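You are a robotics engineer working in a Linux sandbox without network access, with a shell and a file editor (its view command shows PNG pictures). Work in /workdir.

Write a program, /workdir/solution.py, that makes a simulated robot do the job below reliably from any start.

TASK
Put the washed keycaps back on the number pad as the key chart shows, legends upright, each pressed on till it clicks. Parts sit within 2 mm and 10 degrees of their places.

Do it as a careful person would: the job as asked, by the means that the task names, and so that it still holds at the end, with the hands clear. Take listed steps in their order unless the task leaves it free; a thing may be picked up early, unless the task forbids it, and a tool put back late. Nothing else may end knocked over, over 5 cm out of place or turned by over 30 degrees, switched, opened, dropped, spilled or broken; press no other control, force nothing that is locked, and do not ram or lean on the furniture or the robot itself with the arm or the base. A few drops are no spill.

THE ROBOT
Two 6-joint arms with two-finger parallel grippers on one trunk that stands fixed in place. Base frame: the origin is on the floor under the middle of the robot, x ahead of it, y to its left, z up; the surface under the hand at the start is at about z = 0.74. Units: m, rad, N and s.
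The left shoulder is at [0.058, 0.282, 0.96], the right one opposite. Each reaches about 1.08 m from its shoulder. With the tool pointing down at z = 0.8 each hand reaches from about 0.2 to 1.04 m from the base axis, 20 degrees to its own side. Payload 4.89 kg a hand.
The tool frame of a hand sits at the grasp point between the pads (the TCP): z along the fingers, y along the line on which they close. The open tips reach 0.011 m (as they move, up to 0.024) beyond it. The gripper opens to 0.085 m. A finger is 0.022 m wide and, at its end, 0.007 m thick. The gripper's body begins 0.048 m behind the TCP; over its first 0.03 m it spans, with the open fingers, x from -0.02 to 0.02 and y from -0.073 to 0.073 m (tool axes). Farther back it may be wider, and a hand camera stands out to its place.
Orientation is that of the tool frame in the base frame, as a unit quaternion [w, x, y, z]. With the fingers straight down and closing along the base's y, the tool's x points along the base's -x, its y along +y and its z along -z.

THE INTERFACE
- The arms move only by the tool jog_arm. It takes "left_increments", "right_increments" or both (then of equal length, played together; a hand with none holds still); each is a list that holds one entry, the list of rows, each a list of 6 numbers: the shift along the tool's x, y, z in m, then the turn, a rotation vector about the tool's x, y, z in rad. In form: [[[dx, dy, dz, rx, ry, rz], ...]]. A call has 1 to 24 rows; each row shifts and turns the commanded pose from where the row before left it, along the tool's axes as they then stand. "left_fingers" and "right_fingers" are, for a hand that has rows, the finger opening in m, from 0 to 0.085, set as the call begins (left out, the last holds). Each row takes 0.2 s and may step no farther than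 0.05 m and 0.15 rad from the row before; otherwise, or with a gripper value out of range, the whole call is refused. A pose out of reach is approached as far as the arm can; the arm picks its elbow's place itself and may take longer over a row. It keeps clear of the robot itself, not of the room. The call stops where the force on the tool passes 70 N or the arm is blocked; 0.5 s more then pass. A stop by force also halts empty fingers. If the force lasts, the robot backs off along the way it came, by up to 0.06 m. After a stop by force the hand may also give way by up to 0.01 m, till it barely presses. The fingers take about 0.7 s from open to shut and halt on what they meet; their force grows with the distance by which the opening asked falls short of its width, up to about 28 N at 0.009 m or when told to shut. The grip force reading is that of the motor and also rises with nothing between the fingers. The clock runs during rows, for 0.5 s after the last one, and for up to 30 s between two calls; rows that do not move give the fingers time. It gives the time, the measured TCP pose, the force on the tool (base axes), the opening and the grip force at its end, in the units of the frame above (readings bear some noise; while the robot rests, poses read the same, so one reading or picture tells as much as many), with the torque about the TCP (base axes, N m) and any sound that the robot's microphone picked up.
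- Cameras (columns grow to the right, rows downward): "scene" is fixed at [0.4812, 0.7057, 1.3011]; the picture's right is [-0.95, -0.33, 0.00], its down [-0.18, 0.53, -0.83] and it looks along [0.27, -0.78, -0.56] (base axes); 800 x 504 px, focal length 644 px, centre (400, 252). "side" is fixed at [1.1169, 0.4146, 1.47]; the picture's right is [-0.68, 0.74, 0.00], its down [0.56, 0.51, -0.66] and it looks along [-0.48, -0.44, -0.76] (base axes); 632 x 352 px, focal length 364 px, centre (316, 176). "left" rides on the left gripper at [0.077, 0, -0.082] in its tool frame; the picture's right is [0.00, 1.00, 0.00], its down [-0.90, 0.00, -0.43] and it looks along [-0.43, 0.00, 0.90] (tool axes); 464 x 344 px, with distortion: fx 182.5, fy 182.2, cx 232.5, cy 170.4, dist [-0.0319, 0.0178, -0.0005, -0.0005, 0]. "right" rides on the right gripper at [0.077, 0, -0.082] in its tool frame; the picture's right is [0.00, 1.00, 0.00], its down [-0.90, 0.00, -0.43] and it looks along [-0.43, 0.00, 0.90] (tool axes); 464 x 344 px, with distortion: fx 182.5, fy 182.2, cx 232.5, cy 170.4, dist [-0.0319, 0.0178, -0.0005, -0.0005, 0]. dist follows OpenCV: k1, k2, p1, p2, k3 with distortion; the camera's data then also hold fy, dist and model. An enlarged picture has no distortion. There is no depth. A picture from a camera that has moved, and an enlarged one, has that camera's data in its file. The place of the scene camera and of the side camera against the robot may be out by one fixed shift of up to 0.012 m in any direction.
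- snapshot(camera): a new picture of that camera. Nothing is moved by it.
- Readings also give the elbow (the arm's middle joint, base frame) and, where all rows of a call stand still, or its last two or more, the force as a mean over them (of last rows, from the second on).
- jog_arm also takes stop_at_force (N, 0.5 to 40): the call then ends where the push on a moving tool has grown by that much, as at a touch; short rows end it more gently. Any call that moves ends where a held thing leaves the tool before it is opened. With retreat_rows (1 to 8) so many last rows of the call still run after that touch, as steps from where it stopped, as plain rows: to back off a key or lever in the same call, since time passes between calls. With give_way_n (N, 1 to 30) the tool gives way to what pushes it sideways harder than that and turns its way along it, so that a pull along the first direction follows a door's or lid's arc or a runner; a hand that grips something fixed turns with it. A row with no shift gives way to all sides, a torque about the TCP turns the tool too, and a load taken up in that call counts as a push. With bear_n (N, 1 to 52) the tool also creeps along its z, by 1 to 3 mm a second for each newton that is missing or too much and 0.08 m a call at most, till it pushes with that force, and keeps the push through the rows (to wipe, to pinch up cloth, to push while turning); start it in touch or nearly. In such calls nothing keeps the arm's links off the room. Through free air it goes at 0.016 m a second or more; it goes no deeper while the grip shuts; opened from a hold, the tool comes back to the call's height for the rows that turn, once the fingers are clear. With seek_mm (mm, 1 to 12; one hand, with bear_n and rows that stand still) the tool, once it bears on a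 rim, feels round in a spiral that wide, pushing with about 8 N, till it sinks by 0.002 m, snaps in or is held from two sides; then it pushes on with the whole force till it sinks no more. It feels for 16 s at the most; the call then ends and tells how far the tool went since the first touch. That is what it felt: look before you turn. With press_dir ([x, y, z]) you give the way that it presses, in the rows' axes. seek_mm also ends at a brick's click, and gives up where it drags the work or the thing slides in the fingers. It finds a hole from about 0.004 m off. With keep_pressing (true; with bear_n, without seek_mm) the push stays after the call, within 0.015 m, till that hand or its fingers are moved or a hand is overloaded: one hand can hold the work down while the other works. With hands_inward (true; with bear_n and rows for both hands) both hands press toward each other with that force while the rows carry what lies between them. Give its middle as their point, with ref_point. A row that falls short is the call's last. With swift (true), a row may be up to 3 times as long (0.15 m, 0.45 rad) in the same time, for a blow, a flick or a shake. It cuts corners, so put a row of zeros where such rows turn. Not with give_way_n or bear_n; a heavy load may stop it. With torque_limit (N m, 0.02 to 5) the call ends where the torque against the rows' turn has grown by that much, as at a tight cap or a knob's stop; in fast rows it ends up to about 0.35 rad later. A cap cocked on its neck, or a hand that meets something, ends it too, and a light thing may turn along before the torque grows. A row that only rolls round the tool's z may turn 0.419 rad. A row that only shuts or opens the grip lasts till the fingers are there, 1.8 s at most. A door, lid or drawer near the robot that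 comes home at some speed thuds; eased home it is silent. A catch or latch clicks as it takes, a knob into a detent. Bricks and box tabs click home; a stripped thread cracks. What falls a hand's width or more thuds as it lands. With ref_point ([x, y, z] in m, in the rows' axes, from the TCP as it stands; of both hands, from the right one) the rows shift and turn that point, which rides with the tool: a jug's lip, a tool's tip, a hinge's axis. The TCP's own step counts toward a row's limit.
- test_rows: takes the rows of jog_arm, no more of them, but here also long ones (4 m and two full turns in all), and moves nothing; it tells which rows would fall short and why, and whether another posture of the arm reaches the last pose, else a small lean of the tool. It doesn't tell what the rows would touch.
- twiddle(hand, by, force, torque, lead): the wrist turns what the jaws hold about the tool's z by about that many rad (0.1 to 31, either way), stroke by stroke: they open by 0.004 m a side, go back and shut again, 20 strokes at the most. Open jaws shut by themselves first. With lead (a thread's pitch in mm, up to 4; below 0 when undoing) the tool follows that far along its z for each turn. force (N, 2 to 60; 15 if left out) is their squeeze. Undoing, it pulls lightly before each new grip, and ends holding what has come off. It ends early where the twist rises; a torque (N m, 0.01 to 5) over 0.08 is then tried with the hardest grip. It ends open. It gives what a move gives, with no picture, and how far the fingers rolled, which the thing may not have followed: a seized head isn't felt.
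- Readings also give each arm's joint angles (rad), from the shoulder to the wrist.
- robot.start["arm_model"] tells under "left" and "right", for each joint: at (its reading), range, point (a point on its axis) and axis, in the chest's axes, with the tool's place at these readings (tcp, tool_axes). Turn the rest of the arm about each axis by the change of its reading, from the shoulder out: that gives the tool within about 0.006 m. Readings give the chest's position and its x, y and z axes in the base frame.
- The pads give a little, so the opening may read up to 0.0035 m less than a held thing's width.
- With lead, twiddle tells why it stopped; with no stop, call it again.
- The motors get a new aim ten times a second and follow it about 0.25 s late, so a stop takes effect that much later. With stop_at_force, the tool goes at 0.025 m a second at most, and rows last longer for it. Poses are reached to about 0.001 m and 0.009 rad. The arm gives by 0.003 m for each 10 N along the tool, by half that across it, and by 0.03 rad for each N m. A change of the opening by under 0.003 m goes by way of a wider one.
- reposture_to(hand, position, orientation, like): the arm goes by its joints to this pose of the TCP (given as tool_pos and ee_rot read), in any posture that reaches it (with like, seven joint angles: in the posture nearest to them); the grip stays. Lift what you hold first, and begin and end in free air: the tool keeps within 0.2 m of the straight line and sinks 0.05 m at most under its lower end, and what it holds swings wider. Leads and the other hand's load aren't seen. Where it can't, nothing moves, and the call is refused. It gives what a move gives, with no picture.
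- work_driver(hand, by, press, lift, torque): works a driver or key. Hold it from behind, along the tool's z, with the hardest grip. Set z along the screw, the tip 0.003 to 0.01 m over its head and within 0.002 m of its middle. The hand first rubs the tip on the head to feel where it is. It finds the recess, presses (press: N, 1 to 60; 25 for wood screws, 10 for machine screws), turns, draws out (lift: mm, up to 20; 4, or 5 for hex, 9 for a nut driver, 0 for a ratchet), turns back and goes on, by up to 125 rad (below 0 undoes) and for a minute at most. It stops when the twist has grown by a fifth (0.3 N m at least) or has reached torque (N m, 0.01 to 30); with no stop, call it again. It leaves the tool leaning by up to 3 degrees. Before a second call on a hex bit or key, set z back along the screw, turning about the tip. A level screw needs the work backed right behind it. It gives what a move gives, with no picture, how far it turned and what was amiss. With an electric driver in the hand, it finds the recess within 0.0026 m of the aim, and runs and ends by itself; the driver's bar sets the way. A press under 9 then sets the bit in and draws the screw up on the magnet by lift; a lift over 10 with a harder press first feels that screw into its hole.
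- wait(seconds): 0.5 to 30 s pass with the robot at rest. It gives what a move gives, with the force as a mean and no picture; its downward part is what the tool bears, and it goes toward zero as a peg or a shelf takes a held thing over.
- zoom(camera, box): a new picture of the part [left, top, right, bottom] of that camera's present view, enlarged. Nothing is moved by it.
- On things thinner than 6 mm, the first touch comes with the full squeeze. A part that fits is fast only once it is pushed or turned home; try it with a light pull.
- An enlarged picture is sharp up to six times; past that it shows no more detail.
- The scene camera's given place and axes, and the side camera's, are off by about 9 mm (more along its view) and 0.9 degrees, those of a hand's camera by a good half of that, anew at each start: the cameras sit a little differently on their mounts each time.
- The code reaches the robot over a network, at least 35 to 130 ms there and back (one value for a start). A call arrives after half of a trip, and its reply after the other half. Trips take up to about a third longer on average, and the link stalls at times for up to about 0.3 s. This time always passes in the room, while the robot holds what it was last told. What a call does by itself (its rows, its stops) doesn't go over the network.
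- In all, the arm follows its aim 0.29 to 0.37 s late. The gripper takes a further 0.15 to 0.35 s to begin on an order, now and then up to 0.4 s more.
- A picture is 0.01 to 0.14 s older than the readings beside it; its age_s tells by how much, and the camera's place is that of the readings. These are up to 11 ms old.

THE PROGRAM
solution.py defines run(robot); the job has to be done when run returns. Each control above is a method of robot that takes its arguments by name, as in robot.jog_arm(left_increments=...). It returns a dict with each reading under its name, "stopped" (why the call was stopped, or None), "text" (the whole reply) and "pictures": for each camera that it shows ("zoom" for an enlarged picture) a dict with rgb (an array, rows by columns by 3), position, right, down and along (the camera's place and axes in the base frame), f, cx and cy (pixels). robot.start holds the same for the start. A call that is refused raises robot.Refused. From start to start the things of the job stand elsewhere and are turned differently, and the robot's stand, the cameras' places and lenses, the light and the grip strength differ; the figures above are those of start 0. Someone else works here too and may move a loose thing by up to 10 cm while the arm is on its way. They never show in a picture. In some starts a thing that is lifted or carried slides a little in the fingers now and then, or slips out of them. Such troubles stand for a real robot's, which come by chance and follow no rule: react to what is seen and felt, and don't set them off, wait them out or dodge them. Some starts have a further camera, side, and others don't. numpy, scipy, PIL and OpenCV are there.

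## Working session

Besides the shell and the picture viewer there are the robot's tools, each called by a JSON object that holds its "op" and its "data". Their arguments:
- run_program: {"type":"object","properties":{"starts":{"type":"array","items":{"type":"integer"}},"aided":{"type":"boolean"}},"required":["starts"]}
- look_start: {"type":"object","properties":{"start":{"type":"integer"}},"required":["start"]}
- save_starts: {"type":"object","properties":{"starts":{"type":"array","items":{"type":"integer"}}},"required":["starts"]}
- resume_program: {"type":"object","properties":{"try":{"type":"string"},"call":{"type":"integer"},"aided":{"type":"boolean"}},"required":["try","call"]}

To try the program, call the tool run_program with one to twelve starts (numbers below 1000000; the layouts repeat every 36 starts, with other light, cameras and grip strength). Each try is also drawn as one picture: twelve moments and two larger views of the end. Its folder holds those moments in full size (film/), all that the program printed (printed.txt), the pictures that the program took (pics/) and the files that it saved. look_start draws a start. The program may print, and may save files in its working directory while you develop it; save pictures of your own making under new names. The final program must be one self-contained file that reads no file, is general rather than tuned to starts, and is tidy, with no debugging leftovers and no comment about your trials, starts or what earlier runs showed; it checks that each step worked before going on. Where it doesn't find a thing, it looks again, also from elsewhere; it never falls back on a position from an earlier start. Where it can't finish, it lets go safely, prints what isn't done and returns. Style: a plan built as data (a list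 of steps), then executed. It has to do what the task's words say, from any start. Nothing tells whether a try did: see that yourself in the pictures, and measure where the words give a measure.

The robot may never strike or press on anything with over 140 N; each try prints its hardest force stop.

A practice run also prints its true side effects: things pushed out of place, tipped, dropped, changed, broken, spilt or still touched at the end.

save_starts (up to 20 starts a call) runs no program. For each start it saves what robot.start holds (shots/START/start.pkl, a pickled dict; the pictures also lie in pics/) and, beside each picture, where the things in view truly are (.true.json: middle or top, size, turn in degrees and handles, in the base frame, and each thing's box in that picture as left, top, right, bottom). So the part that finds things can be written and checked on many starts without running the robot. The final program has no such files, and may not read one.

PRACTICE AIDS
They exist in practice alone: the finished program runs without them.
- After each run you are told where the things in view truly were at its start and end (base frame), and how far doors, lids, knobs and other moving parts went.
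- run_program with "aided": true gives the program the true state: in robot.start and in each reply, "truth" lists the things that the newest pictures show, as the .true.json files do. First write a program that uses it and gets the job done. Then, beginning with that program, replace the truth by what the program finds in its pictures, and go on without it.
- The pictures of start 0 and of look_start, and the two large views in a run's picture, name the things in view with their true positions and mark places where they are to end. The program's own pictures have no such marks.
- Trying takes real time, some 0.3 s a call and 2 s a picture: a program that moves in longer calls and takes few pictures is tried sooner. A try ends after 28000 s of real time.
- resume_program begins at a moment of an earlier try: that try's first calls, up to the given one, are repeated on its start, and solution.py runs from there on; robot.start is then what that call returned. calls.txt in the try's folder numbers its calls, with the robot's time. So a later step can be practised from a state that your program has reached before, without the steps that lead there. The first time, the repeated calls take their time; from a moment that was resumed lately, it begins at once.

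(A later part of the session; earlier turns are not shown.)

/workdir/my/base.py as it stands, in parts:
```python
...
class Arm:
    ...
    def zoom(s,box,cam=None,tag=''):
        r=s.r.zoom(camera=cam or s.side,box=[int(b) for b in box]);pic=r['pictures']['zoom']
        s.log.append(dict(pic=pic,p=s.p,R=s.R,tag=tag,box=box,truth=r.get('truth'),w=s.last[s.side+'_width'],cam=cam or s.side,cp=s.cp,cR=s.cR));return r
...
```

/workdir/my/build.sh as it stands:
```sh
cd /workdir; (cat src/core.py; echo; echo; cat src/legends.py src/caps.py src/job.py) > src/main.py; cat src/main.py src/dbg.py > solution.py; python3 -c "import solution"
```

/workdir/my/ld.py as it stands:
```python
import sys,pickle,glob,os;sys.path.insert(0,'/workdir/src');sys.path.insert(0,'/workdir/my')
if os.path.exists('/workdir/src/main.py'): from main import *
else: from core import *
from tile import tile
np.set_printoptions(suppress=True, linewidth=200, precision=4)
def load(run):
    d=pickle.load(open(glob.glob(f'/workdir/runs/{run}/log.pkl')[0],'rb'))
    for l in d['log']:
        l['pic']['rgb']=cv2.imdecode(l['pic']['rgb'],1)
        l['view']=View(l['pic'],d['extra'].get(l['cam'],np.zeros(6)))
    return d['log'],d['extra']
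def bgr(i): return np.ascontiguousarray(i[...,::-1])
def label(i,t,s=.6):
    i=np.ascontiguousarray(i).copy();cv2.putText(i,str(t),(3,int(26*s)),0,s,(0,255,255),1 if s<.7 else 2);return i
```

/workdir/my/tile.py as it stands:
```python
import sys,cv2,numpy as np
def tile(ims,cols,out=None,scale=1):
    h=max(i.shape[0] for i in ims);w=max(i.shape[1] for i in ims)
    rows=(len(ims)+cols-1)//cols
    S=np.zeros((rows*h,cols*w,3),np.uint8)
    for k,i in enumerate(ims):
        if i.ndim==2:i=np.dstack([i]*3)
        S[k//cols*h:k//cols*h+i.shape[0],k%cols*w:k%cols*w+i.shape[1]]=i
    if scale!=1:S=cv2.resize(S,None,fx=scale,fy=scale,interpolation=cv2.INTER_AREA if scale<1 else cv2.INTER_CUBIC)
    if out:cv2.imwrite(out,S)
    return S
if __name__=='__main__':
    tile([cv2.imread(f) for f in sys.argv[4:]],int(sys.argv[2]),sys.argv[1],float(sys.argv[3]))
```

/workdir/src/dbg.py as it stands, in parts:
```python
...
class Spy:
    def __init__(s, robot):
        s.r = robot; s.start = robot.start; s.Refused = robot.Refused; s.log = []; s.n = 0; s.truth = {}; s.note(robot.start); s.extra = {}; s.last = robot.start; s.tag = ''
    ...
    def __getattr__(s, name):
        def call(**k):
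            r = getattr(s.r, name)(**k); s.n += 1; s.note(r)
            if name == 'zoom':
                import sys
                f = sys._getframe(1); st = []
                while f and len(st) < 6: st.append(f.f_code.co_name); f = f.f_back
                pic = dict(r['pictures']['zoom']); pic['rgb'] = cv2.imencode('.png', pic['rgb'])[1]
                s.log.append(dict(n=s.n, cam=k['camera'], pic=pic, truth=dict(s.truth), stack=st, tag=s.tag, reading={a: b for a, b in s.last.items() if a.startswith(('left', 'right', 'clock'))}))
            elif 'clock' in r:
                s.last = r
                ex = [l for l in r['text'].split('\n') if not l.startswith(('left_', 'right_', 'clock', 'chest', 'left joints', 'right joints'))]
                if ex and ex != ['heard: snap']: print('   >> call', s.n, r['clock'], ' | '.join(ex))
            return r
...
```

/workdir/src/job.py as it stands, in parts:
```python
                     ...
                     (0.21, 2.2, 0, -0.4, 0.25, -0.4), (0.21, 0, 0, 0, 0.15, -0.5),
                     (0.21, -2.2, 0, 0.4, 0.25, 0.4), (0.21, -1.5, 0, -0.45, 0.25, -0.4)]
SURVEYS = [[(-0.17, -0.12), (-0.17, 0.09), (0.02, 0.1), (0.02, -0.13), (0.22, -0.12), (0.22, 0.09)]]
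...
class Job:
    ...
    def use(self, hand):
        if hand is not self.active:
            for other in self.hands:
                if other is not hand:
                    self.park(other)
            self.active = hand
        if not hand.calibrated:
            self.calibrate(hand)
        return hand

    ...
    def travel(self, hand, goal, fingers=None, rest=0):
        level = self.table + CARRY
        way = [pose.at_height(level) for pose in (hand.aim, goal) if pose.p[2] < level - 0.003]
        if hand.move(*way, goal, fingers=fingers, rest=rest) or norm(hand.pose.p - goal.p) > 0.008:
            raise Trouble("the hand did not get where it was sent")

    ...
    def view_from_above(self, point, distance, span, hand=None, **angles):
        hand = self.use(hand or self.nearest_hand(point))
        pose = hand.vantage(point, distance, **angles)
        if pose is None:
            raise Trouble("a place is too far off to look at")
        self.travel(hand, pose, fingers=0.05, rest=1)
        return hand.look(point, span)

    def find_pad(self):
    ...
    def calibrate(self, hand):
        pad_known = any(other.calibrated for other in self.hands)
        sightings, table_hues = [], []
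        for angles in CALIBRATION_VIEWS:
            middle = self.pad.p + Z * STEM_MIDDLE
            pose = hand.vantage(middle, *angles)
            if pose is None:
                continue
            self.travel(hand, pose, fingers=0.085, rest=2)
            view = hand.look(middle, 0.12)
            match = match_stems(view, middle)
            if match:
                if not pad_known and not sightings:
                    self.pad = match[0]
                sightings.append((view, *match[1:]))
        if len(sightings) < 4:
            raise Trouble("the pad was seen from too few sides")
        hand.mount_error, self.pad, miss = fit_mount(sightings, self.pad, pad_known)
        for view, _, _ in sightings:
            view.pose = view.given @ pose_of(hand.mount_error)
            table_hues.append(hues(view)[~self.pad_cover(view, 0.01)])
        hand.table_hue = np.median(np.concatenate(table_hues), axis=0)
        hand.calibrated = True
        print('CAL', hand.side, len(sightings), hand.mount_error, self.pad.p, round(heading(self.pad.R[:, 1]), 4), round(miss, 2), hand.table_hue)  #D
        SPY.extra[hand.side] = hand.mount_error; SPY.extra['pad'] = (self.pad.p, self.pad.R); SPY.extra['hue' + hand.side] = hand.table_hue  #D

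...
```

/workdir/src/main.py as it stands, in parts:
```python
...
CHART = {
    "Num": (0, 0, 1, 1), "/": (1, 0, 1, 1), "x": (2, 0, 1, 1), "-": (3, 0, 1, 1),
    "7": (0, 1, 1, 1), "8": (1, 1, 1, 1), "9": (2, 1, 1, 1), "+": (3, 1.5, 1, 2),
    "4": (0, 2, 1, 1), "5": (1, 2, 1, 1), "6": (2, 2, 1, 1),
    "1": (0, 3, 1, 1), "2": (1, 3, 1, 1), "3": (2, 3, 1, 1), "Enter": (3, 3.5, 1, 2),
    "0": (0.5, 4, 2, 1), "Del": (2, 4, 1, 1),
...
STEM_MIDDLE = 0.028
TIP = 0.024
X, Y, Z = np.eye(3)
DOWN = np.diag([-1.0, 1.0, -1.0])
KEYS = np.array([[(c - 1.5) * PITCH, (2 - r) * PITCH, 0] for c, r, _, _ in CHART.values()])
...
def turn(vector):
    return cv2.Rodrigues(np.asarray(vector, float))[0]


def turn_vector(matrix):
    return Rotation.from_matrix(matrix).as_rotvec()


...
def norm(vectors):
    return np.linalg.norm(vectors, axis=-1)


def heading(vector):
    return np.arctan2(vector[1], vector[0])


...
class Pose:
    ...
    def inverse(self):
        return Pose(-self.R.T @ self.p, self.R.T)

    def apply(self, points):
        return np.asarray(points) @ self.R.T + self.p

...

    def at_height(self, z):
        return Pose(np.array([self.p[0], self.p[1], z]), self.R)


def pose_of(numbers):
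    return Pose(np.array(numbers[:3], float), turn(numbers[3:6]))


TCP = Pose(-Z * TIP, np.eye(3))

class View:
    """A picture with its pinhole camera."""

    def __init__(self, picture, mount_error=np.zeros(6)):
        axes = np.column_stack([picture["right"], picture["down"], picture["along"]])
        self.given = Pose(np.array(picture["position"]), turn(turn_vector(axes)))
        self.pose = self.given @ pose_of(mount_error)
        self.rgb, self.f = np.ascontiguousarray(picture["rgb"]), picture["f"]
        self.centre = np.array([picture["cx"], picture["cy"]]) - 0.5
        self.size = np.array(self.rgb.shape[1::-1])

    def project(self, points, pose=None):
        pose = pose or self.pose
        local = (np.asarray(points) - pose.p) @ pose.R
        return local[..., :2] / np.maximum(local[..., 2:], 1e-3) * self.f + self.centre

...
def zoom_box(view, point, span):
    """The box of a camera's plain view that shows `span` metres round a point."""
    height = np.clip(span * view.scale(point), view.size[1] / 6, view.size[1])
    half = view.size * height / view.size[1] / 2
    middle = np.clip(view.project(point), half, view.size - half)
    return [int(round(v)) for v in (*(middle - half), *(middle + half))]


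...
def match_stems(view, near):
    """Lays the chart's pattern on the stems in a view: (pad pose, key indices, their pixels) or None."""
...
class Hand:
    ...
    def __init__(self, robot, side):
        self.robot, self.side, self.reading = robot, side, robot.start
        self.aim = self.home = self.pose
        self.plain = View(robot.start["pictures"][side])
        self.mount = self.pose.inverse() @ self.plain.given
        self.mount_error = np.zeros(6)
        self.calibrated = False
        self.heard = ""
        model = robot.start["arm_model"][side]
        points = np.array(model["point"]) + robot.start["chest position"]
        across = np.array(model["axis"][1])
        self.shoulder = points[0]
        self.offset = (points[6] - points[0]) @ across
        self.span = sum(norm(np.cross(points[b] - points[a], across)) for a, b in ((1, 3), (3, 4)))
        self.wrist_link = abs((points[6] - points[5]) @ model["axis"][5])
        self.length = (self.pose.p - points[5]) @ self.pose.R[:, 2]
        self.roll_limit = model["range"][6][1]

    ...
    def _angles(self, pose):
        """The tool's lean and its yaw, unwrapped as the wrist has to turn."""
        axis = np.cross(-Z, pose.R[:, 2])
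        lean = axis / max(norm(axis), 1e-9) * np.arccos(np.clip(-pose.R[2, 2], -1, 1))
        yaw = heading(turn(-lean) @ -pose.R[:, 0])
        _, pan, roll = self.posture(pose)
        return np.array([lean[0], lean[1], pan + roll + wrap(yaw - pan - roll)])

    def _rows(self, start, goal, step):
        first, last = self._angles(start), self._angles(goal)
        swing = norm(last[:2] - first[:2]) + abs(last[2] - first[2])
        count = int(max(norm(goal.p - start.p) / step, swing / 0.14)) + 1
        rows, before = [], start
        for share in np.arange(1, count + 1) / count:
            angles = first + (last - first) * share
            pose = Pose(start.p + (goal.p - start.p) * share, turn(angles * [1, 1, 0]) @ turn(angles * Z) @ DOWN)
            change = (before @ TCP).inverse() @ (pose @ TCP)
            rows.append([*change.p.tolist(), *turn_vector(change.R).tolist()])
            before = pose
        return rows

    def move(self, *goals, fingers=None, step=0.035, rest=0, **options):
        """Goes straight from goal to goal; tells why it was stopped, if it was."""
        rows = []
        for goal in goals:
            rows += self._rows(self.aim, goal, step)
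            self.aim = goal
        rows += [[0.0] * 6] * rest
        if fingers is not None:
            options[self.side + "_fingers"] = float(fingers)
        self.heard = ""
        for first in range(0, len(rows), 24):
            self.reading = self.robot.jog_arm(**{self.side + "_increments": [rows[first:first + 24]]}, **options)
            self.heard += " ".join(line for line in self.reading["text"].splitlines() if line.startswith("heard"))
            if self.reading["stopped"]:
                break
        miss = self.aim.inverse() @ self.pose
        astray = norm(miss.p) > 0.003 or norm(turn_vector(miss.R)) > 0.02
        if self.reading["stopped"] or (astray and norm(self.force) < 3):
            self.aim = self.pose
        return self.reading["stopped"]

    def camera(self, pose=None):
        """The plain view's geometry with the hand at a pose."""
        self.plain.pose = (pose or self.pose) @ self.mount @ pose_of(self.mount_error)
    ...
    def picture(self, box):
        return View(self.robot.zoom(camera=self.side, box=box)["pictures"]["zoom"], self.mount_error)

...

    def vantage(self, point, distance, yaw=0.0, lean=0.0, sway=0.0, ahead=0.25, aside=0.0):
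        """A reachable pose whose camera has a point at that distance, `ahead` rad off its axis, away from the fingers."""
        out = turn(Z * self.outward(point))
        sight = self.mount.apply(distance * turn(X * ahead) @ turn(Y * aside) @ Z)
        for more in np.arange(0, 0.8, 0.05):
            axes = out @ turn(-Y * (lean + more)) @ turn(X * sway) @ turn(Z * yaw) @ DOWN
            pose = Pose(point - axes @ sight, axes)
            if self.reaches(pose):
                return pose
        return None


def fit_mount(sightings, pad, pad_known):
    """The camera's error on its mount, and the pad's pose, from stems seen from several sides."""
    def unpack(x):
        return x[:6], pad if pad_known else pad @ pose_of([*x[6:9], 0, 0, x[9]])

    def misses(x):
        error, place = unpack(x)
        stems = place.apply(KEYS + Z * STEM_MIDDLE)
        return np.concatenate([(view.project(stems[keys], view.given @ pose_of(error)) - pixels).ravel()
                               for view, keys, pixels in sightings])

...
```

```bash
cd /workdir && cat > my/cal4.py <<'EOF'
from ld import *
L,ex=load('011_start0')
pad=Pose(*ex['pad'])
M0=Pose(np.array([0.077,0,-0.082]),turn([-0.3491,-0.3491,1.5416]))
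for cam in ('left','right'):
  for mode in ('cam','tool'):
    S=[]
    for l in L:
        if l['cam']==cam:
            v=View(l['pic']); m=match_stems(v,pad.p+Z*STEM_MIDDLE)
            r=l['reading']; w,*q=r[cam+'_ee_rot']; T=Pose(np.array(r[cam+'_tool_pos']),Rotation.from_quat([*q,w]).as_matrix())
            v.M=T.inverse()@v.given; v.d=v.given.p-(T@M0).p
            if mode=='tool': v.given=T@M0
            if m: S.append((v,*m[1:]))
            else: print('no match',l['n'])
    for sub in (S[:7],S):
        e,p,miss=fit_mount(sub,pad,False)
        print(cam,mode,len(sub),e,p.p,round(heading(p.R[:,1]),4),round(miss,2))
    for v,k,px in S:
        d=v.project(p.apply(KEYS+Z*STEM_MIDDLE)[k],v.given@pose_of(e))-px
        print('   ',len(k),d.mean(0).round(2),d.std(0).round(2),*((( v.M.p*1e3).round(1),turn_vector(v.M.R),(v.d*1e3).round(1)) if mode=='cam' else ()))
EOF
python3 my/cal4.py
```

```text
left cam 7 [-0.0007 -0.0006 -0.0054  0.0047  0.013  -0.0026] [0.82   0.0901 0.7397] 0.0008 0.2
left cam 11 [-0.0006 -0.0011 -0.0055  0.0024  0.0125 -0.0029] [0.82   0.0901 0.7397] 0.0008 0.19
    17 [-0.3 -0.1] [0.2  0.13] [ 76.8   0.3 -82.2] [-0.3458 -0.3482  1.5412] [0.3 0.2 0.2]
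    17 [0.3  0.44] [0.2 0.4] [ 76.5   0.1 -81.3] [-0.3476 -0.3471  1.5412] [ 0.8 -0.1 -0.3]
    17 [ 0.45 -0.17] [0.22 0.41] [ 76.6  -0.3 -81.7] [-0.3501 -0.3493  1.5437] [ 0.5  0.4 -0.1]
    17 [-0.27  0.  ] [0.14 0.15] [ 77.   -0.3 -81.9] [-0.3511 -0.3465  1.5425] [ 0.3  0.  -0.2]
    17 [0.54 0.08] [0.15 0.1 ] [ 76.7   0.3 -81.7] [-0.3462 -0.3489  1.5428] [ 0.4  0.2 -0.3]
    17 [-0.3  -0.09] [0.11 0.13] [ 77.3   0.2 -82. ] [-0.3476 -0.3504  1.5426] [0.3 0.  0. ]
    17 [-0.13 -0.06] [0.12 0.26] [ 76.7   0.4 -82.2] [-0.3455 -0.3507  1.5414] [ 0.4 -0.3  0.3]
    17 [-0.11 -0.04] [0.15 0.14] [ 76.6   0.1 -82. ] [-0.3473 -0.3483  1.5419] [ 0.4 -0.   0. ]
    17 [-0.1  -0.37] [0.11 0.18] [ 76.5   0.1 -81.9] [-0.3494 -0.3475  1.5419] [-0.1  0.5 -0.1]
    17 [0.12 0.25] [0.18 0.23] [ 77.1   0.2 -81.9] [-0.3465 -0.3498  1.542 ] [ 0.2  0.  -0.1]
    17 [-0.11  0.05] [0.16 0.08] [ 76.6   0.2 -82. ] [-0.3476 -0.3475  1.5415] [ 0.5  0.1 -0. ]
left tool 7 [-0.001  -0.0008 -0.0046  0.0061  0.0135 -0.0023] [0.8201 0.09   0.739 ] 0.0012 0.28
left tool 11 [-0.0006 -0.0013 -0.0048  0.0032  0.0122 -0.0026] [0.8201 0.09   0.739 ] 0.0009 0.33
    17 [-0.72 -0.49] [0.18 0.15]
    17 [-0.04 -0.58] [0.15 0.42]
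    17 [-0.36  0.61] [0.18 0.49]
    17 [ 0.27 -0.24] [0.13 0.15]
    17 [0.33 0.01] [0.14 0.12]
    17 [0.4  0.03] [0.09 0.11]
    17 [-0.83 -0.05] [0.3  0.29]
    17 [-0.32  0.67] [0.16 0.1 ]
    17 [0.41 0.16] [0.13 0.19]
    17 [ 0.34 -0.32] [0.19 0.25]
    17 [0.25 0.26] [0.16 0.12]
right cam 7 [-0.0005  0.0032  0.0065 -0.0085  0.0021  0.0044] [0.8195 0.0906 0.7393] -0.0005 0.29
right cam 11 [-0.0005  0.0033  0.0066 -0.0079  0.0018  0.0043] [0.8195 0.0906 0.7393] -0.0003 0.25
    17 [0.05 0.28] [0.14 0.12] [ 76.9   0.5 -81.2] [-0.349  -0.3468  1.5417] [-0.1  0.5 -0.8]
    17 [-0.26 -0.07] [0.23 0.33] [ 76.7   0.6 -81.4] [-0.3481 -0.3456  1.5433] [ 0.2  0.7 -0.3]
    17 [0.81 0.11] [0.2 0.6] [ 76.3  -0.3 -81.4] [-0.3501 -0.3481  1.5449] [-0.1  1.  -0.2]
    17 [ 0.02 -0.64] [0.15 0.11] [ 76.4  -0.2 -81.8] [-0.3508 -0.3493  1.5407] [-0.4  0.4 -0.4]
    17 [0.51 0.39] [0.15 0.19] [ 76.7   0.5 -81.7] [-0.3484 -0.3459  1.5421] [ 0.1  0.6 -0.3]
    17 [-0.11 -0.26] [0.1 0.1] [ 77.2   0.  -81.4] [-0.3476 -0.3501  1.5429] [-0.   0.4 -0.5]
    17 [-0.24 -0.3 ] [0.11 0.21] [ 77.2   0.3 -81.7] [-0.3462 -0.3478  1.5417] [ 0.3  0.2 -0.2]
    17 [-0.23  0.07] [0.14 0.14] [ 76.8   0.6 -81.8] [-0.3464 -0.3465  1.5429] [-0.1  0.7 -0.1]
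    17 [0.17 0.49] [0.24 0.52] [ 76.4  -0.2 -81.4] [-0.3503 -0.3484  1.5422] [-0.2  0.7 -0.6]
    17 [-0.21 -0.03] [0.22 0.21] [ 77.5   0.2 -81.3] [-0.3466 -0.3505  1.5423] [ 0.1  0.5 -0.7]
    17 [-0.32  0.1 ] [0.11 0.13] [ 76.6   0.5 -81.8] [-0.3474 -0.3456  1.5422] [ 0.1  0.6 -0.1]
right tool 7 [-0.0007  0.0038  0.0072 -0.0049  0.0031  0.0055] [0.82   0.09   0.7395] -0.0006 0.17
right tool 11 [-0.0006  0.0036  0.0072 -0.0054  0.0025  0.0053] [0.82   0.09   0.7395] -0.0004 0.25
    17 [0.07 0.01] [0.15 0.13]
    17 [-0.01 -0.22] [0.24 0.33]
    17 [0.09 1.16] [0.24 0.6 ]
    17 [0.23 0.19] [0.12 0.14]
    17 [0.12 0.62] [0.12 0.17]
    17 [0.26 0.13] [0.08 0.1 ]
    17 [ 0.07 -0.26] [0.14 0.17]
    17 [-0.57 -0.37] [0.24 0.32]
    17 [-0.18  0.03] [0.15 0.71]
    17 [ 0.27 -0.39] [0.18 0.22]
    17 [-0.49 -0.36] [0.14 0.13]
```

View /workdir/my/sheet0.png

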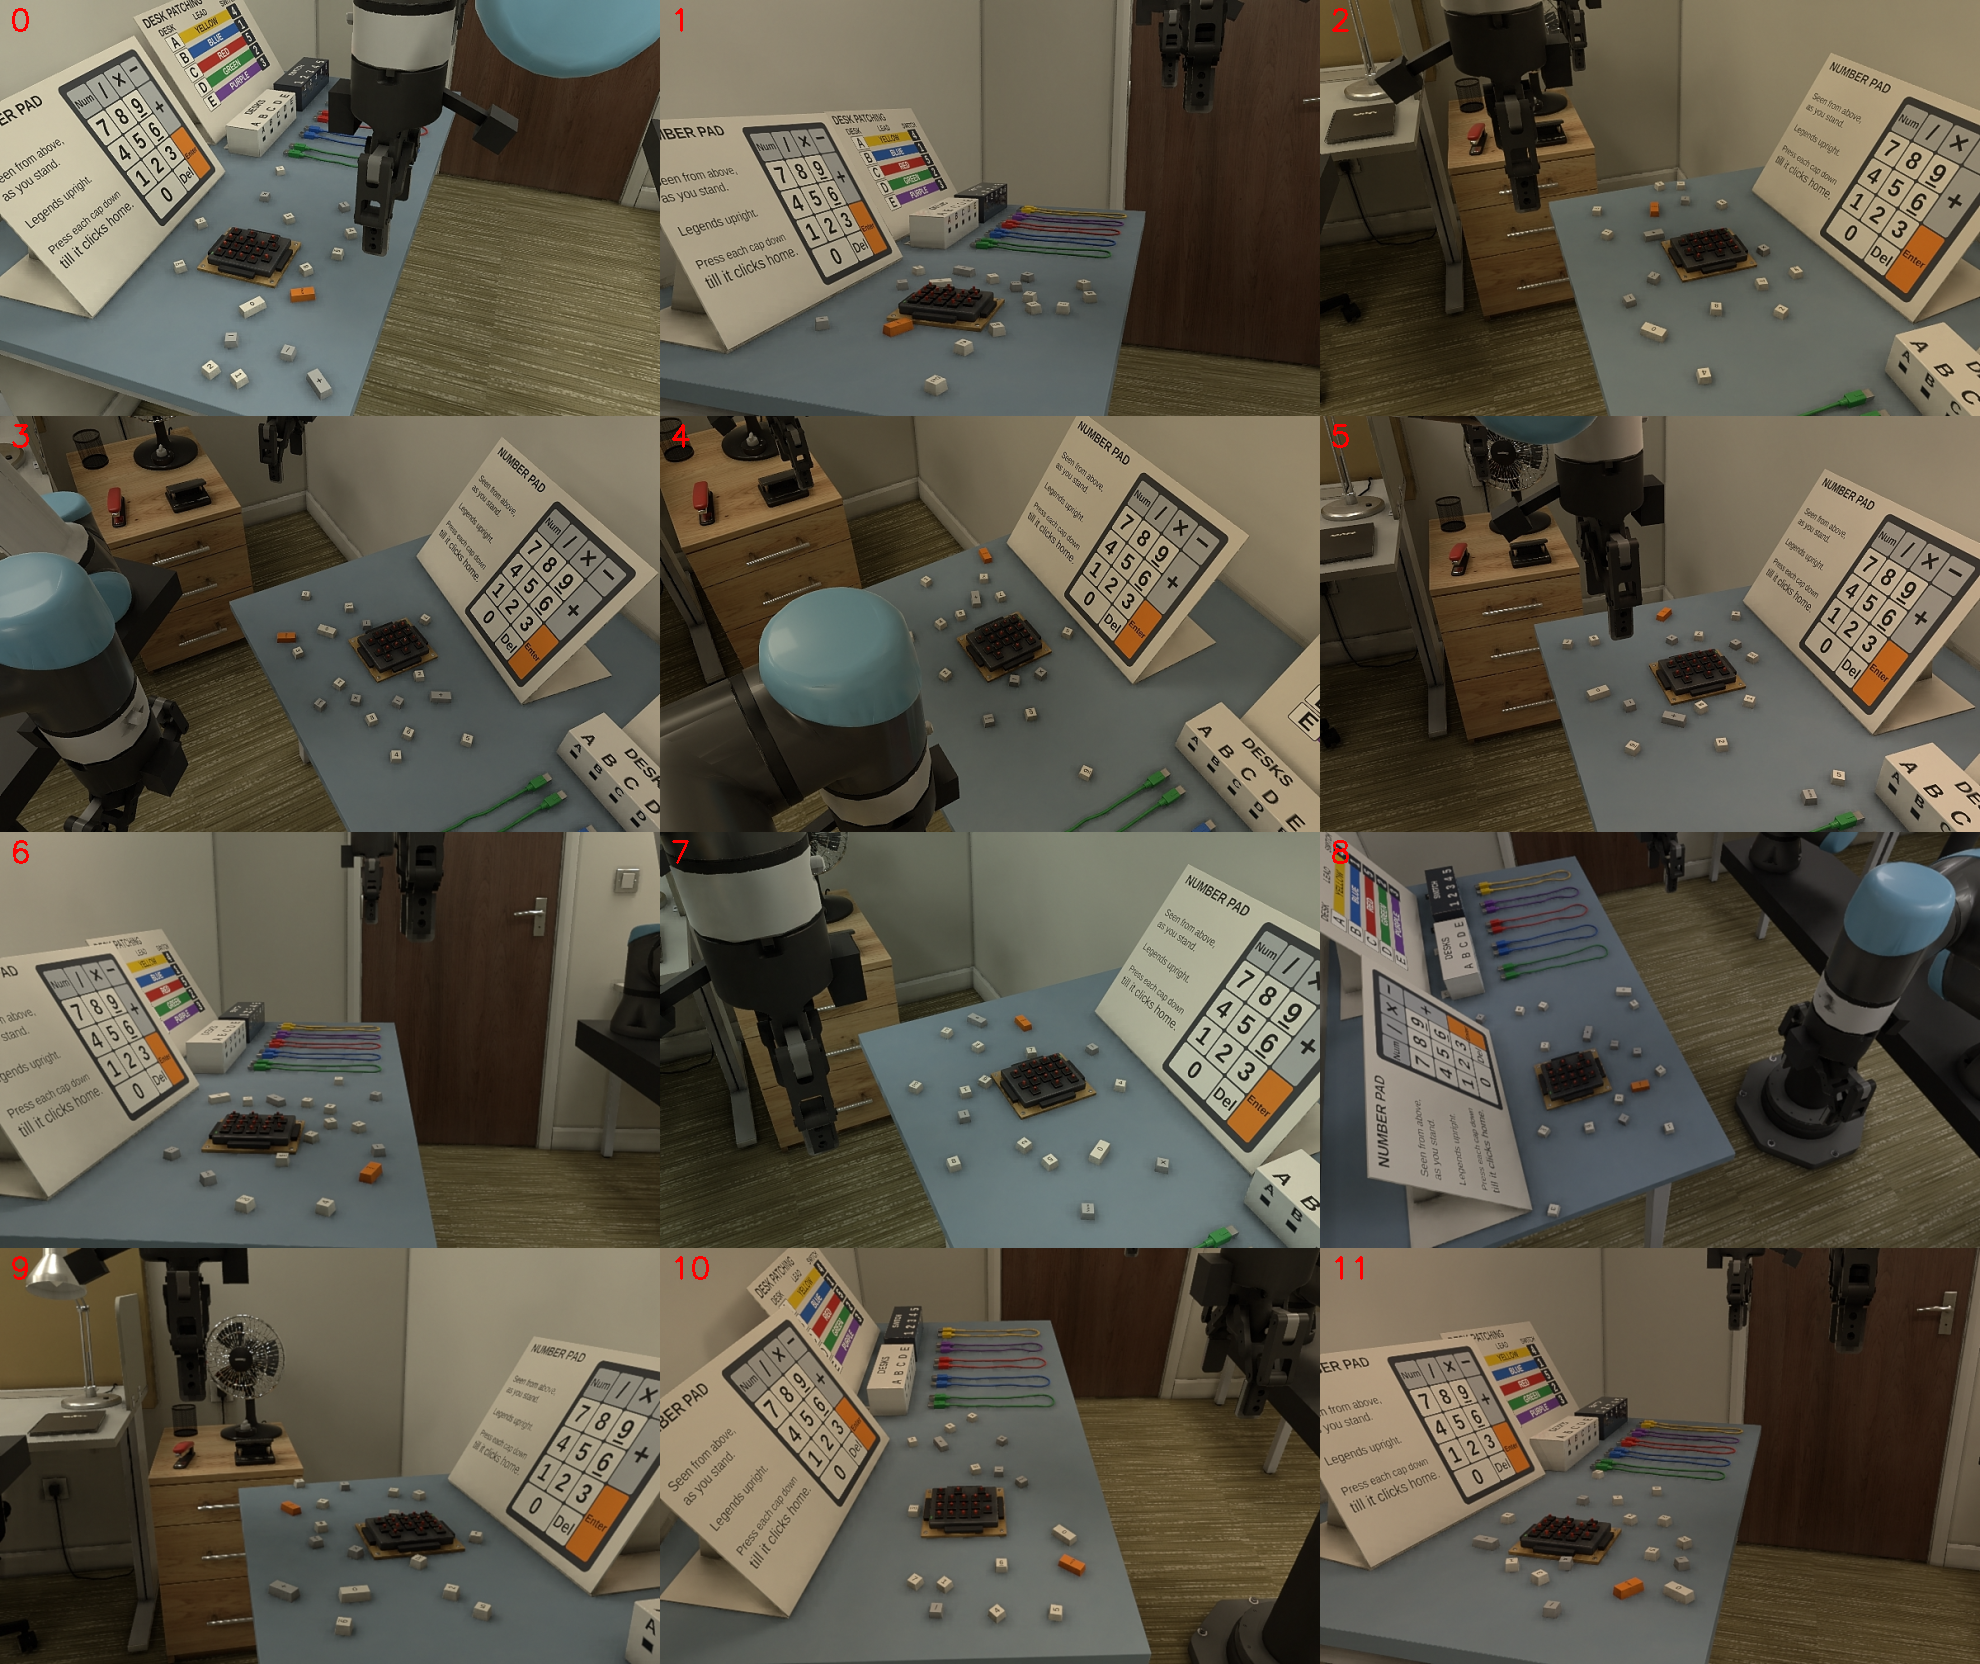

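```bash
cd /workdir && mkdir -p old && cp -r src old/src_a && python3 - <<'EOF'
import re
s=open('src/core.py').read()
s=s.replace('''    def __init__(self, picture, mount_error=np.zeros(6)):
        axes = np.column_stack([picture["right"], picture["down"], picture["along"]])
        self.given = Pose(np.array(picture["position"]), turn(turn_vector(axes)))
        self.pose = self.given @ pose_of(mount_error)
''','''    def __init__(self, picture, pose=None):
        axes = np.column_stack([picture["right"], picture["down"], picture["along"]])
        self.pose = pose or Pose(np.array(picture["position"]), turn(turn_vector(axes)))
''')
s=s.replace('''        self.aim = self.home = self.pose
        self.plain = View(robot.start["pictures"][side])
        self.mount = self.pose.inverse() @ self.plain.given
        self.mount_error = np.zeros(6)
        self.calibrated = False
''','''        self.aim = self.pose
        self.plain = View(robot.start["pictures"][side])
        self.mount = self.pose.inverse() @ self.plain.pose
        self.table_hue = None
''')
a=s.index('    def _rows(self'); b=s.index('    def vantage(')
s=s[:a]+'''    def _rows_to(self, goal, step):
        """The rows that take the aim to a goal, rounded as the robot rounds them."""
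        start, first, last = self.aim.p, self._angles(self.aim), self._angles(goal)
        swing = norm(last[:2] - first[:2]) + abs(last[2] - first[2])
        count = int(max(norm(goal.p - start) / step, swing / 0.14)) + 1
        for share in np.arange(1, count + 1) / count:
            angles = first + (last - first) * share
            pose = Pose(start + (goal.p - start) * share, turn(angles * [1, 1, 0]) @ turn(angles * Z) @ DOWN)
            change = (self.aim @ TCP).inverse() @ pose @ TCP
            row = np.round([*change.p, *turn_vector(change.R)], 4).tolist()
            self.aim = self.aim @ TCP @ pose_of(row) @ TCP.inverse()
            yield row

    def move(self, *goals, fingers=None, step=0.035, rest=0, **options):
        """Goes straight from goal to goal; tells why it was stopped, if it was."""
        rows = [row for goal in goals for row in self._rows_to(goal, step)] + [[0.0] * 6] * rest
        if fingers is not None:
            options[self.side + "_fingers"] = float(np.clip(fingers, 0, OPEN))
        for first in range(0, len(rows), 24):
            try:
                self.reading = self.robot.jog_arm(**{self.side + "_increments": [rows[first:first + 24]]}, **options)
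            except self.robot.Refused as refusal:
                self.reading = {**self.reading, "stopped": str(refusal), "text": ""}
            self.heard += " ".join(line for line in self.reading["text"].splitlines() if line.startswith("heard"))
            if self.reading["stopped"]:
                break
        astray = not self.pose.is_near(self.aim, 0.003, 0.02) and norm(self.force) < 3
        if self.reading["stopped"] or astray:
            self.aim = self.pose
        return self.reading["stopped"]

    def look(self, point, span):
        """An enlarged picture that shows `span` metres round a point."""
        self.plain.pose = self.pose @ self.mount
        reply = self.robot.zoom(camera=self.side, box=zoom_box(self.plain, point, span))
        return View(reply["pictures"]["zoom"], self.plain.pose)

'''+s[b:]
s=s.replace('''    def at_height(self, z):
        return Pose(np.array([self.p[0], self.p[1], z]), self.R)
''','''    def at_height(self, z):
        return Pose(np.array([self.p[0], self.p[1], z]), self.R)

    def spun(self, angle):
        return Pose(self.p, self.R @ turn(Z * angle))

    def is_near(self, other, distance, angle):
        return norm(self.p - other.p) < distance and norm(turn_vector(self.R.T @ other.R)) < angle
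''')
s=s.replace("TIP = 0.024\n","TIP = 0.024\nOPEN = 0.085\n")
s=s.replace('''        return x[:6], pad if''','''        return pose_of(x[:6]), pad if''').replace("view.given @ pose_of(error)","view.pose @ error")
open('src/core.py','w').write(s)

d=open('src/dbg.py').read()
d=d.replace("s.log.append(dict(n=s.n,","h = sys._getframe(1).f_locals.get('self'); cp = (h.plain.pose.p, h.plain.pose.R) if isinstance(h, Hand) else None\n                s.log.append(dict(pose=cp, n=s.n,")
open('src/dbg.py','w').write(d)
l=open('my/ld.py').read()
l=l.replace("View(l['pic'],d['extra'].get(l['cam'],np.zeros(6)))","View(l['pic'],Pose(*l['pose']) if l.get('pose') else None)")
open('my/ld.py','w').write(l)

j=open('src/job.py').read()
j=j.replace("(0.21, -1.5, 0, -0.45, 0.25, -0.4)]","(0.21, -1.5, 0, -0.45, 0.25, -0.4), (0.15, -1.5, 0, 0, 0.05, 0), (0.15, 1.5, 0, 0, 0.05, 0), (0.32, 0, 0, 0, 0.25, 0)]")
j=j.replace("if not hand.calibrated","if hand.table_hue is None").replace("other.calibrated for","other.table_hue is not None for").replace("        hand.calibrated = True\n","")
j=j.replace("hand.mount_error, self.pad, miss = fit_mount(sightings, self.pad, pad_known)","error, self.pad, miss = fit_mount(sightings, self.pad, pad_known); hand.mount = hand.mount @ error")
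j=j.replace("view.given @ pose_of(hand.mount_error)","view.pose @ error").replace("hand.mount_error","error.p")
open('src/job.py','w').write(j)
EOF
cat > src/exp5.py <<'EOF'


def _run(robot):
    job = Job(robot)
    job.find_pad()
    hand = job.active
    job.view_from_above(job.pad.p, 0.4, 1.0, hand)
    for name in CHART:
        t = SPY.truth.get(name)
        if not t: continue
        top = np.array(t['centre']) + Z * 0.006
        for yaw in ((1.5, -1.5) if name in '/0' else (1.5,)):
            pose = hand.vantage(top, 0.16, yaw=yaw, ahead=0.44)
            if pose is None: continue
            SPY.tag = name
            job.travel(hand, pose, fingers=0.05, rest=1)
            hand.look(top, 0.03)
    print(time.strftime('%H:%M:%S'))
EOF
sh my/build.sh; cat src/main.py src/dbg.py src/exp5.py > solution.py
```

```text
(no output)
```

{"op": "run_program", "data": {"starts": [1,3,4,8], "aided": true}}

```text
start 1: the program ran to its end; ended at 93 s after 66 calls; force stops 0; side effects: none; picture: runs/012_start1/film.png
truly, at the start (base frame, m): num lock keycap middle [0.752, -0.023, 0.746], turned -153.0 degrees; divide keycap middle [0.924, 0.017, 0.746], turned -56.0 degrees; times keycap middle [0.746, -0.074, 0.746], turned 158.0 degrees; minus keycap middle [0.956, 0.189, 0.746], turned -144.0 degrees; one keycap middle [0.797, -0.051, 0.746], turned -50.0 degrees; two keycap middle [0.756, 0.205, 0.746], turned 161.0 degrees; three keycap middle [0.706, 0.058, 0.746], turned 136.0 degrees; four keycap middle [0.654, -0.06, 0.746], turned 48.0 degrees; five keycap middle [0.721, 0.017, 0.746], turned -9.0 degrees; six keycap middle [0.734, 0.144, 0.746], turned 128.0 degrees; seven keycap middle [0.667, 0.047, 0.746], turned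 91.0 degrees; eight keycap middle [0.637, -0.008, 0.746], turned 115.0 degrees; nine keycap middle [0.931, -0.058, 0.746], turned 53.0 degrees; plus keycap middle [0.856, -0.077, 0.746], turned -105.0 degrees; enter keycap middle [0.856, 0.172, 0.746], turned 152.0 degrees; zero keycap middle [0.868, -0.002, 0.746], turned -150.0 degrees
truly, at the end (base frame, m): num lock keycap middle [0.752, -0.023, 0.746], turned -153.0 degrees; divide keycap middle [0.924, 0.017, 0.746], turned -56.0 degrees; times keycap middle [0.746, -0.074, 0.746], turned 158.0 degrees; minus keycap middle [0.956, 0.189, 0.746], turned -144.0 degrees; one keycap middle [0.797, -0.051, 0.746], turned -50.0 degrees; two keycap middle [0.756, 0.205, 0.746], turned 161.0 degrees; three keycap middle [0.706, 0.058, 0.746], turned 136.0 degrees; four keycap middle [0.654, -0.06, 0.746], turned 48.0 degrees; five keycap middle [0.721, 0.017, 0.746], turned -9.0 degrees; six keycap middle [0.734, 0.144, 0.746], turned 128.0 degrees; seven keycap middle [0.667, 0.047, 0.746], turned 91.0 degrees; eight keycap middle [0.637, -0.008, 0.746], turned 115.0 degrees; nine keycap middle [0.931, -0.058, 0.746], turned 53.0 degrees; plus keycap middle [0.856, -0.077, 0.746], turned -105.0 degrees; enter keycap middle [0.856, 0.172, 0.746], turned 152.0 degrees; zero keycap middle [0.868, -0.002, 0.746], turned -150.0 degrees
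CAL left 10 [ 0.002  -0.0064 -0.0009] [0.82   0.09   0.7395] 0.0004 0.25 [-0.0109  0.0343]
14:48:00
real 96 cpu 2

start 3: the program ran to its end; ended at 89 s after 58 calls; force stops 0; side effects: none; picture: runs/012_start3/film.png
truly, at the start (base frame, m): num lock keycap middle [0.533, 0.372, 0.746], turned -109.0 degrees; divide keycap middle [0.559, 0.579, 0.746], turned -156.0 degrees; times keycap middle [0.59, 0.401, 0.746], turned 95.0 degrees; minus keycap middle [0.661, 0.42, 0.746], turned 166.0 degrees; one keycap middle [0.552, 0.424, 0.746], turned 158.0 degrees; two keycap middle [0.684, 0.488, 0.746], turned 24.0 degrees; three keycap middle [0.456, 0.47, 0.746], turned -44.0 degrees; four keycap middle [0.682, 0.316, 0.746], turned 18.0 degrees; five keycap middle [0.786, 0.382, 0.746], turned -4.0 degrees; six keycap middle [0.417, 0.619, 0.746], turned 10.0 degrees; seven keycap middle [0.666, 0.629, 0.746], turned -110.0 degrees; eight keycap middle [0.627, 0.371, 0.746], turned 41.0 degrees; nine keycap middle [0.691, 0.363, 0.746], turned 171.0 degrees; plus keycap middle [0.73, 0.454, 0.746], turned 106.0 degrees; enter keycap middle [0.421, 0.499, 0.746], turned 110.0 degrees; zero keycap middle [0.49, 0.539, 0.746], turned 175.0 degrees
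truly, at the end (base frame, m): num lock keycap middle [0.533, 0.372, 0.746], turned -109.0 degrees; divide keycap middle [0.559, 0.579, 0.746], turned -156.0 degrees; times keycap middle [0.59, 0.401, 0.746], turned 95.0 degrees; minus keycap middle [0.661, 0.42, 0.746], turned 166.0 degrees; one keycap middle [0.552, 0.424, 0.746], turned 158.0 degrees; two keycap middle [0.684, 0.488, 0.746], turned 24.0 degrees; three keycap middle [0.456, 0.47, 0.746], turned -44.0 degrees; four keycap middle [0.682, 0.316, 0.746], turned 18.0 degrees; five keycap middle [0.786, 0.382, 0.746], turned -4.0 degrees; six keycap middle [0.417, 0.619, 0.746], turned 10.0 degrees; seven keycap middle [0.666, 0.629, 0.746], turned -110.0 degrees; eight keycap middle [0.627, 0.371, 0.746], turned 41.0 degrees; nine keycap middle [0.691, 0.363, 0.746], turned 171.0 degrees; plus keycap middle [0.73, 0.454, 0.746], turned 106.0 degrees; enter keycap middle [0.421, 0.499, 0.746], turned 110.0 degrees; zero keycap middle [0.49, 0.539, 0.746], turned 175.0 degrees
CAL left 10 [-0.0036  0.0002  0.011 ] [0.6223 0.5373 0.7395] 0.7859 0.3 [-0.087   0.0549]
14:47:54
real 88 cpu 1

start 4: the program ran to its end; ended at 94 s after 60 calls; force stops 0; side effects: none; picture: runs/012_start4/film.png
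truly, at the start (base frame, m): num lock keycap middle [0.766, -0.033, 0.746], turned 164.0 degrees; divide keycap middle [0.689, 0.304, 0.746], turned 128.0 degrees; times keycap middle [0.89, 0.002, 0.746], turned -162.0 degrees; minus keycap middle [0.843, 0.012, 0.746], turned 140.0 degrees; one keycap middle [0.822, 0.305, 0.746], turned 17.0 degrees; two keycap middle [0.748, 0.082, 0.746], turned -160.0 degrees; three keycap middle [0.672, 0.171, 0.746], turned -103.0 degrees; four keycap middle [0.795, 0.19, 0.746], turned 12.0 degrees; five keycap middle [0.984, 0.054, 0.746], turned -58.0 degrees; six keycap middle [0.831, -0.058, 0.746], turned 163.0 degrees; seven keycap middle [0.927, 0.195, 0.746], turned 175.0 degrees; eight keycap middle [0.837, 0.191, 0.746], turned -12.0 degrees; nine keycap middle [0.845, -0.186, 0.746], turned 30.0 degrees; plus keycap middle [0.883, 0.213, 0.746], turned 157.0 degrees; enter keycap middle [0.962, 0.313, 0.746], turned -10.0 degrees; zero keycap middle [0.721, 0.193, 0.746], turned -13.0 degrees
truly, at the end (base frame, m): num lock keycap middle [0.766, -0.033, 0.746], turned 164.0 degrees; divide keycap middle [0.689, 0.304, 0.746], turned 128.0 degrees; times keycap middle [0.89, 0.002, 0.746], turned -162.0 degrees; minus keycap middle [0.843, 0.012, 0.746], turned 140.0 degrees; one keycap middle [0.822, 0.305, 0.746], turned 17.0 degrees; two keycap middle [0.748, 0.082, 0.746], turned -160.0 degrees; three keycap middle [0.672, 0.171, 0.746], turned -103.0 degrees; four keycap middle [0.795, 0.19, 0.746], turned 12.0 degrees; five keycap middle [0.984, 0.054, 0.746], turned -58.0 degrees; six keycap middle [0.831, -0.058, 0.746], turned 163.0 degrees; seven keycap middle [0.927, 0.195, 0.746], turned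 175.0 degrees; eight keycap middle [0.837, 0.191, 0.746], turned -12.0 degrees; nine keycap middle [0.845, -0.186, 0.746], turned 30.0 degrees; plus keycap middle [0.883, 0.213, 0.746], turned 157.0 degrees; enter keycap middle [0.962, 0.313, 0.746], turned -10.0 degrees; zero keycap middle [0.721, 0.193, 0.746], turned -13.0 degrees
CAL left 10 [-0.0021 -0.0013  0.0039] [0.87   0.0899 0.7394] 0.0003 0.23 [-0.0232  0.0472]
14:47:56
real 92 cpu 1

start 8: the program ran to its end; ended at 94 s after 61 calls; force stops 0; side effects: none; picture: runs/012_start8/film.png
truly, at the start (base frame, m): num lock keycap middle [0.713, 0.041, 0.746], turned 153.0 degrees; divide keycap middle [0.674, 0.076, 0.746], turned -108.0 degrees; times keycap middle [0.967, -0.133, 0.746], turned 143.0 degrees; minus keycap middle [0.755, 0.218, 0.746], turned 42.0 degrees; one keycap middle [0.681, 0.266, 0.746], turned -5.0 degrees; two keycap middle [0.853, -0.006, 0.746], turned 159.0 degrees; three keycap middle [0.922, 0.34, 0.746], turned 60.0 degrees; four keycap middle [0.647, 0.138, 0.746], turned -68.0 degrees; five keycap middle [0.748, 0.173, 0.746], turned 62.0 degrees; six keycap middle [0.821, 0.212, 0.746], turned 84.0 degrees; seven keycap middle [0.829, -0.122, 0.746], turned 46.0 degrees; eight keycap middle [0.881, -0.127, 0.746], turned 153.0 degrees; nine keycap middle [0.633, -0.056, 0.746], turned 16.0 degrees; plus keycap middle [0.757, -0.009, 0.746], turned -26.0 degrees; enter keycap middle [0.699, 0.158, 0.746], turned 83.0 degrees; zero keycap middle [0.641, -0.104, 0.746], turned 157.0 degrees
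truly, at the end (base frame, m): num lock keycap middle [0.713, 0.041, 0.746], turned 153.0 degrees; divide keycap middle [0.674, 0.076, 0.746], turned -108.0 degrees; times keycap middle [0.967, -0.133, 0.746], turned 143.0 degrees; minus keycap middle [0.755, 0.218, 0.746], turned 42.0 degrees; one keycap middle [0.681, 0.266, 0.746], turned -5.0 degrees; two keycap middle [0.853, -0.006, 0.746], turned 159.0 degrees; three keycap middle [0.922, 0.34, 0.746], turned 60.0 degrees; four keycap middle [0.647, 0.138, 0.746], turned -68.0 degrees; five keycap middle [0.748, 0.173, 0.746], turned 62.0 degrees; six keycap middle [0.821, 0.212, 0.746], turned 84.0 degrees; seven keycap middle [0.829, -0.122, 0.746], turned 46.0 degrees; eight keycap middle [0.881, -0.127, 0.746], turned 153.0 degrees; nine keycap middle [0.633, -0.056, 0.746], turned 16.0 degrees; plus keycap middle [0.757, -0.009, 0.746], turned -26.0 degrees; enter keycap middle [0.699, 0.158, 0.746], turned 83.0 degrees; zero keycap middle [0.641, -0.104, 0.746], turned 157.0 degrees
CAL left 10 [-0.0035  0.0001  0.0041] [0.8199 0.09   0.7394] -0.0005 0.27 [-0.1082  0.0626]
14:47:58
real 93 cpu 1
```

```bash
cd /workdir; tail -n 5 runs/012_*/printed.txt | cut -c1-200
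```

```text
==> runs/012_start1/printed.txt <==
CAL left 10 [ 0.002  -0.0064 -0.0009] [0.82   0.09   0.7395] 0.0004 0.25 [-0.0109  0.0343]
14:48:00
real 96 cpu 2

==> runs/012_start3/printed.txt <==
CAL left 10 [-0.0036  0.0002  0.011 ] [0.6223 0.5373 0.7395] 0.7859 0.3 [-0.087   0.0549]
14:47:54
real 88 cpu 1

==> runs/012_start4/printed.txt <==
CAL left 10 [-0.0021 -0.0013  0.0039] [0.87   0.0899 0.7394] 0.0003 0.23 [-0.0232  0.0472]
14:47:56
real 92 cpu 1

==> runs/012_start8/printed.txt <==
CAL left 10 [-0.0035  0.0001  0.0041] [0.8199 0.09   0.7394] -0.0005 0.27 [-0.1082  0.0626]
14:47:58
real 93 cpu 1
```

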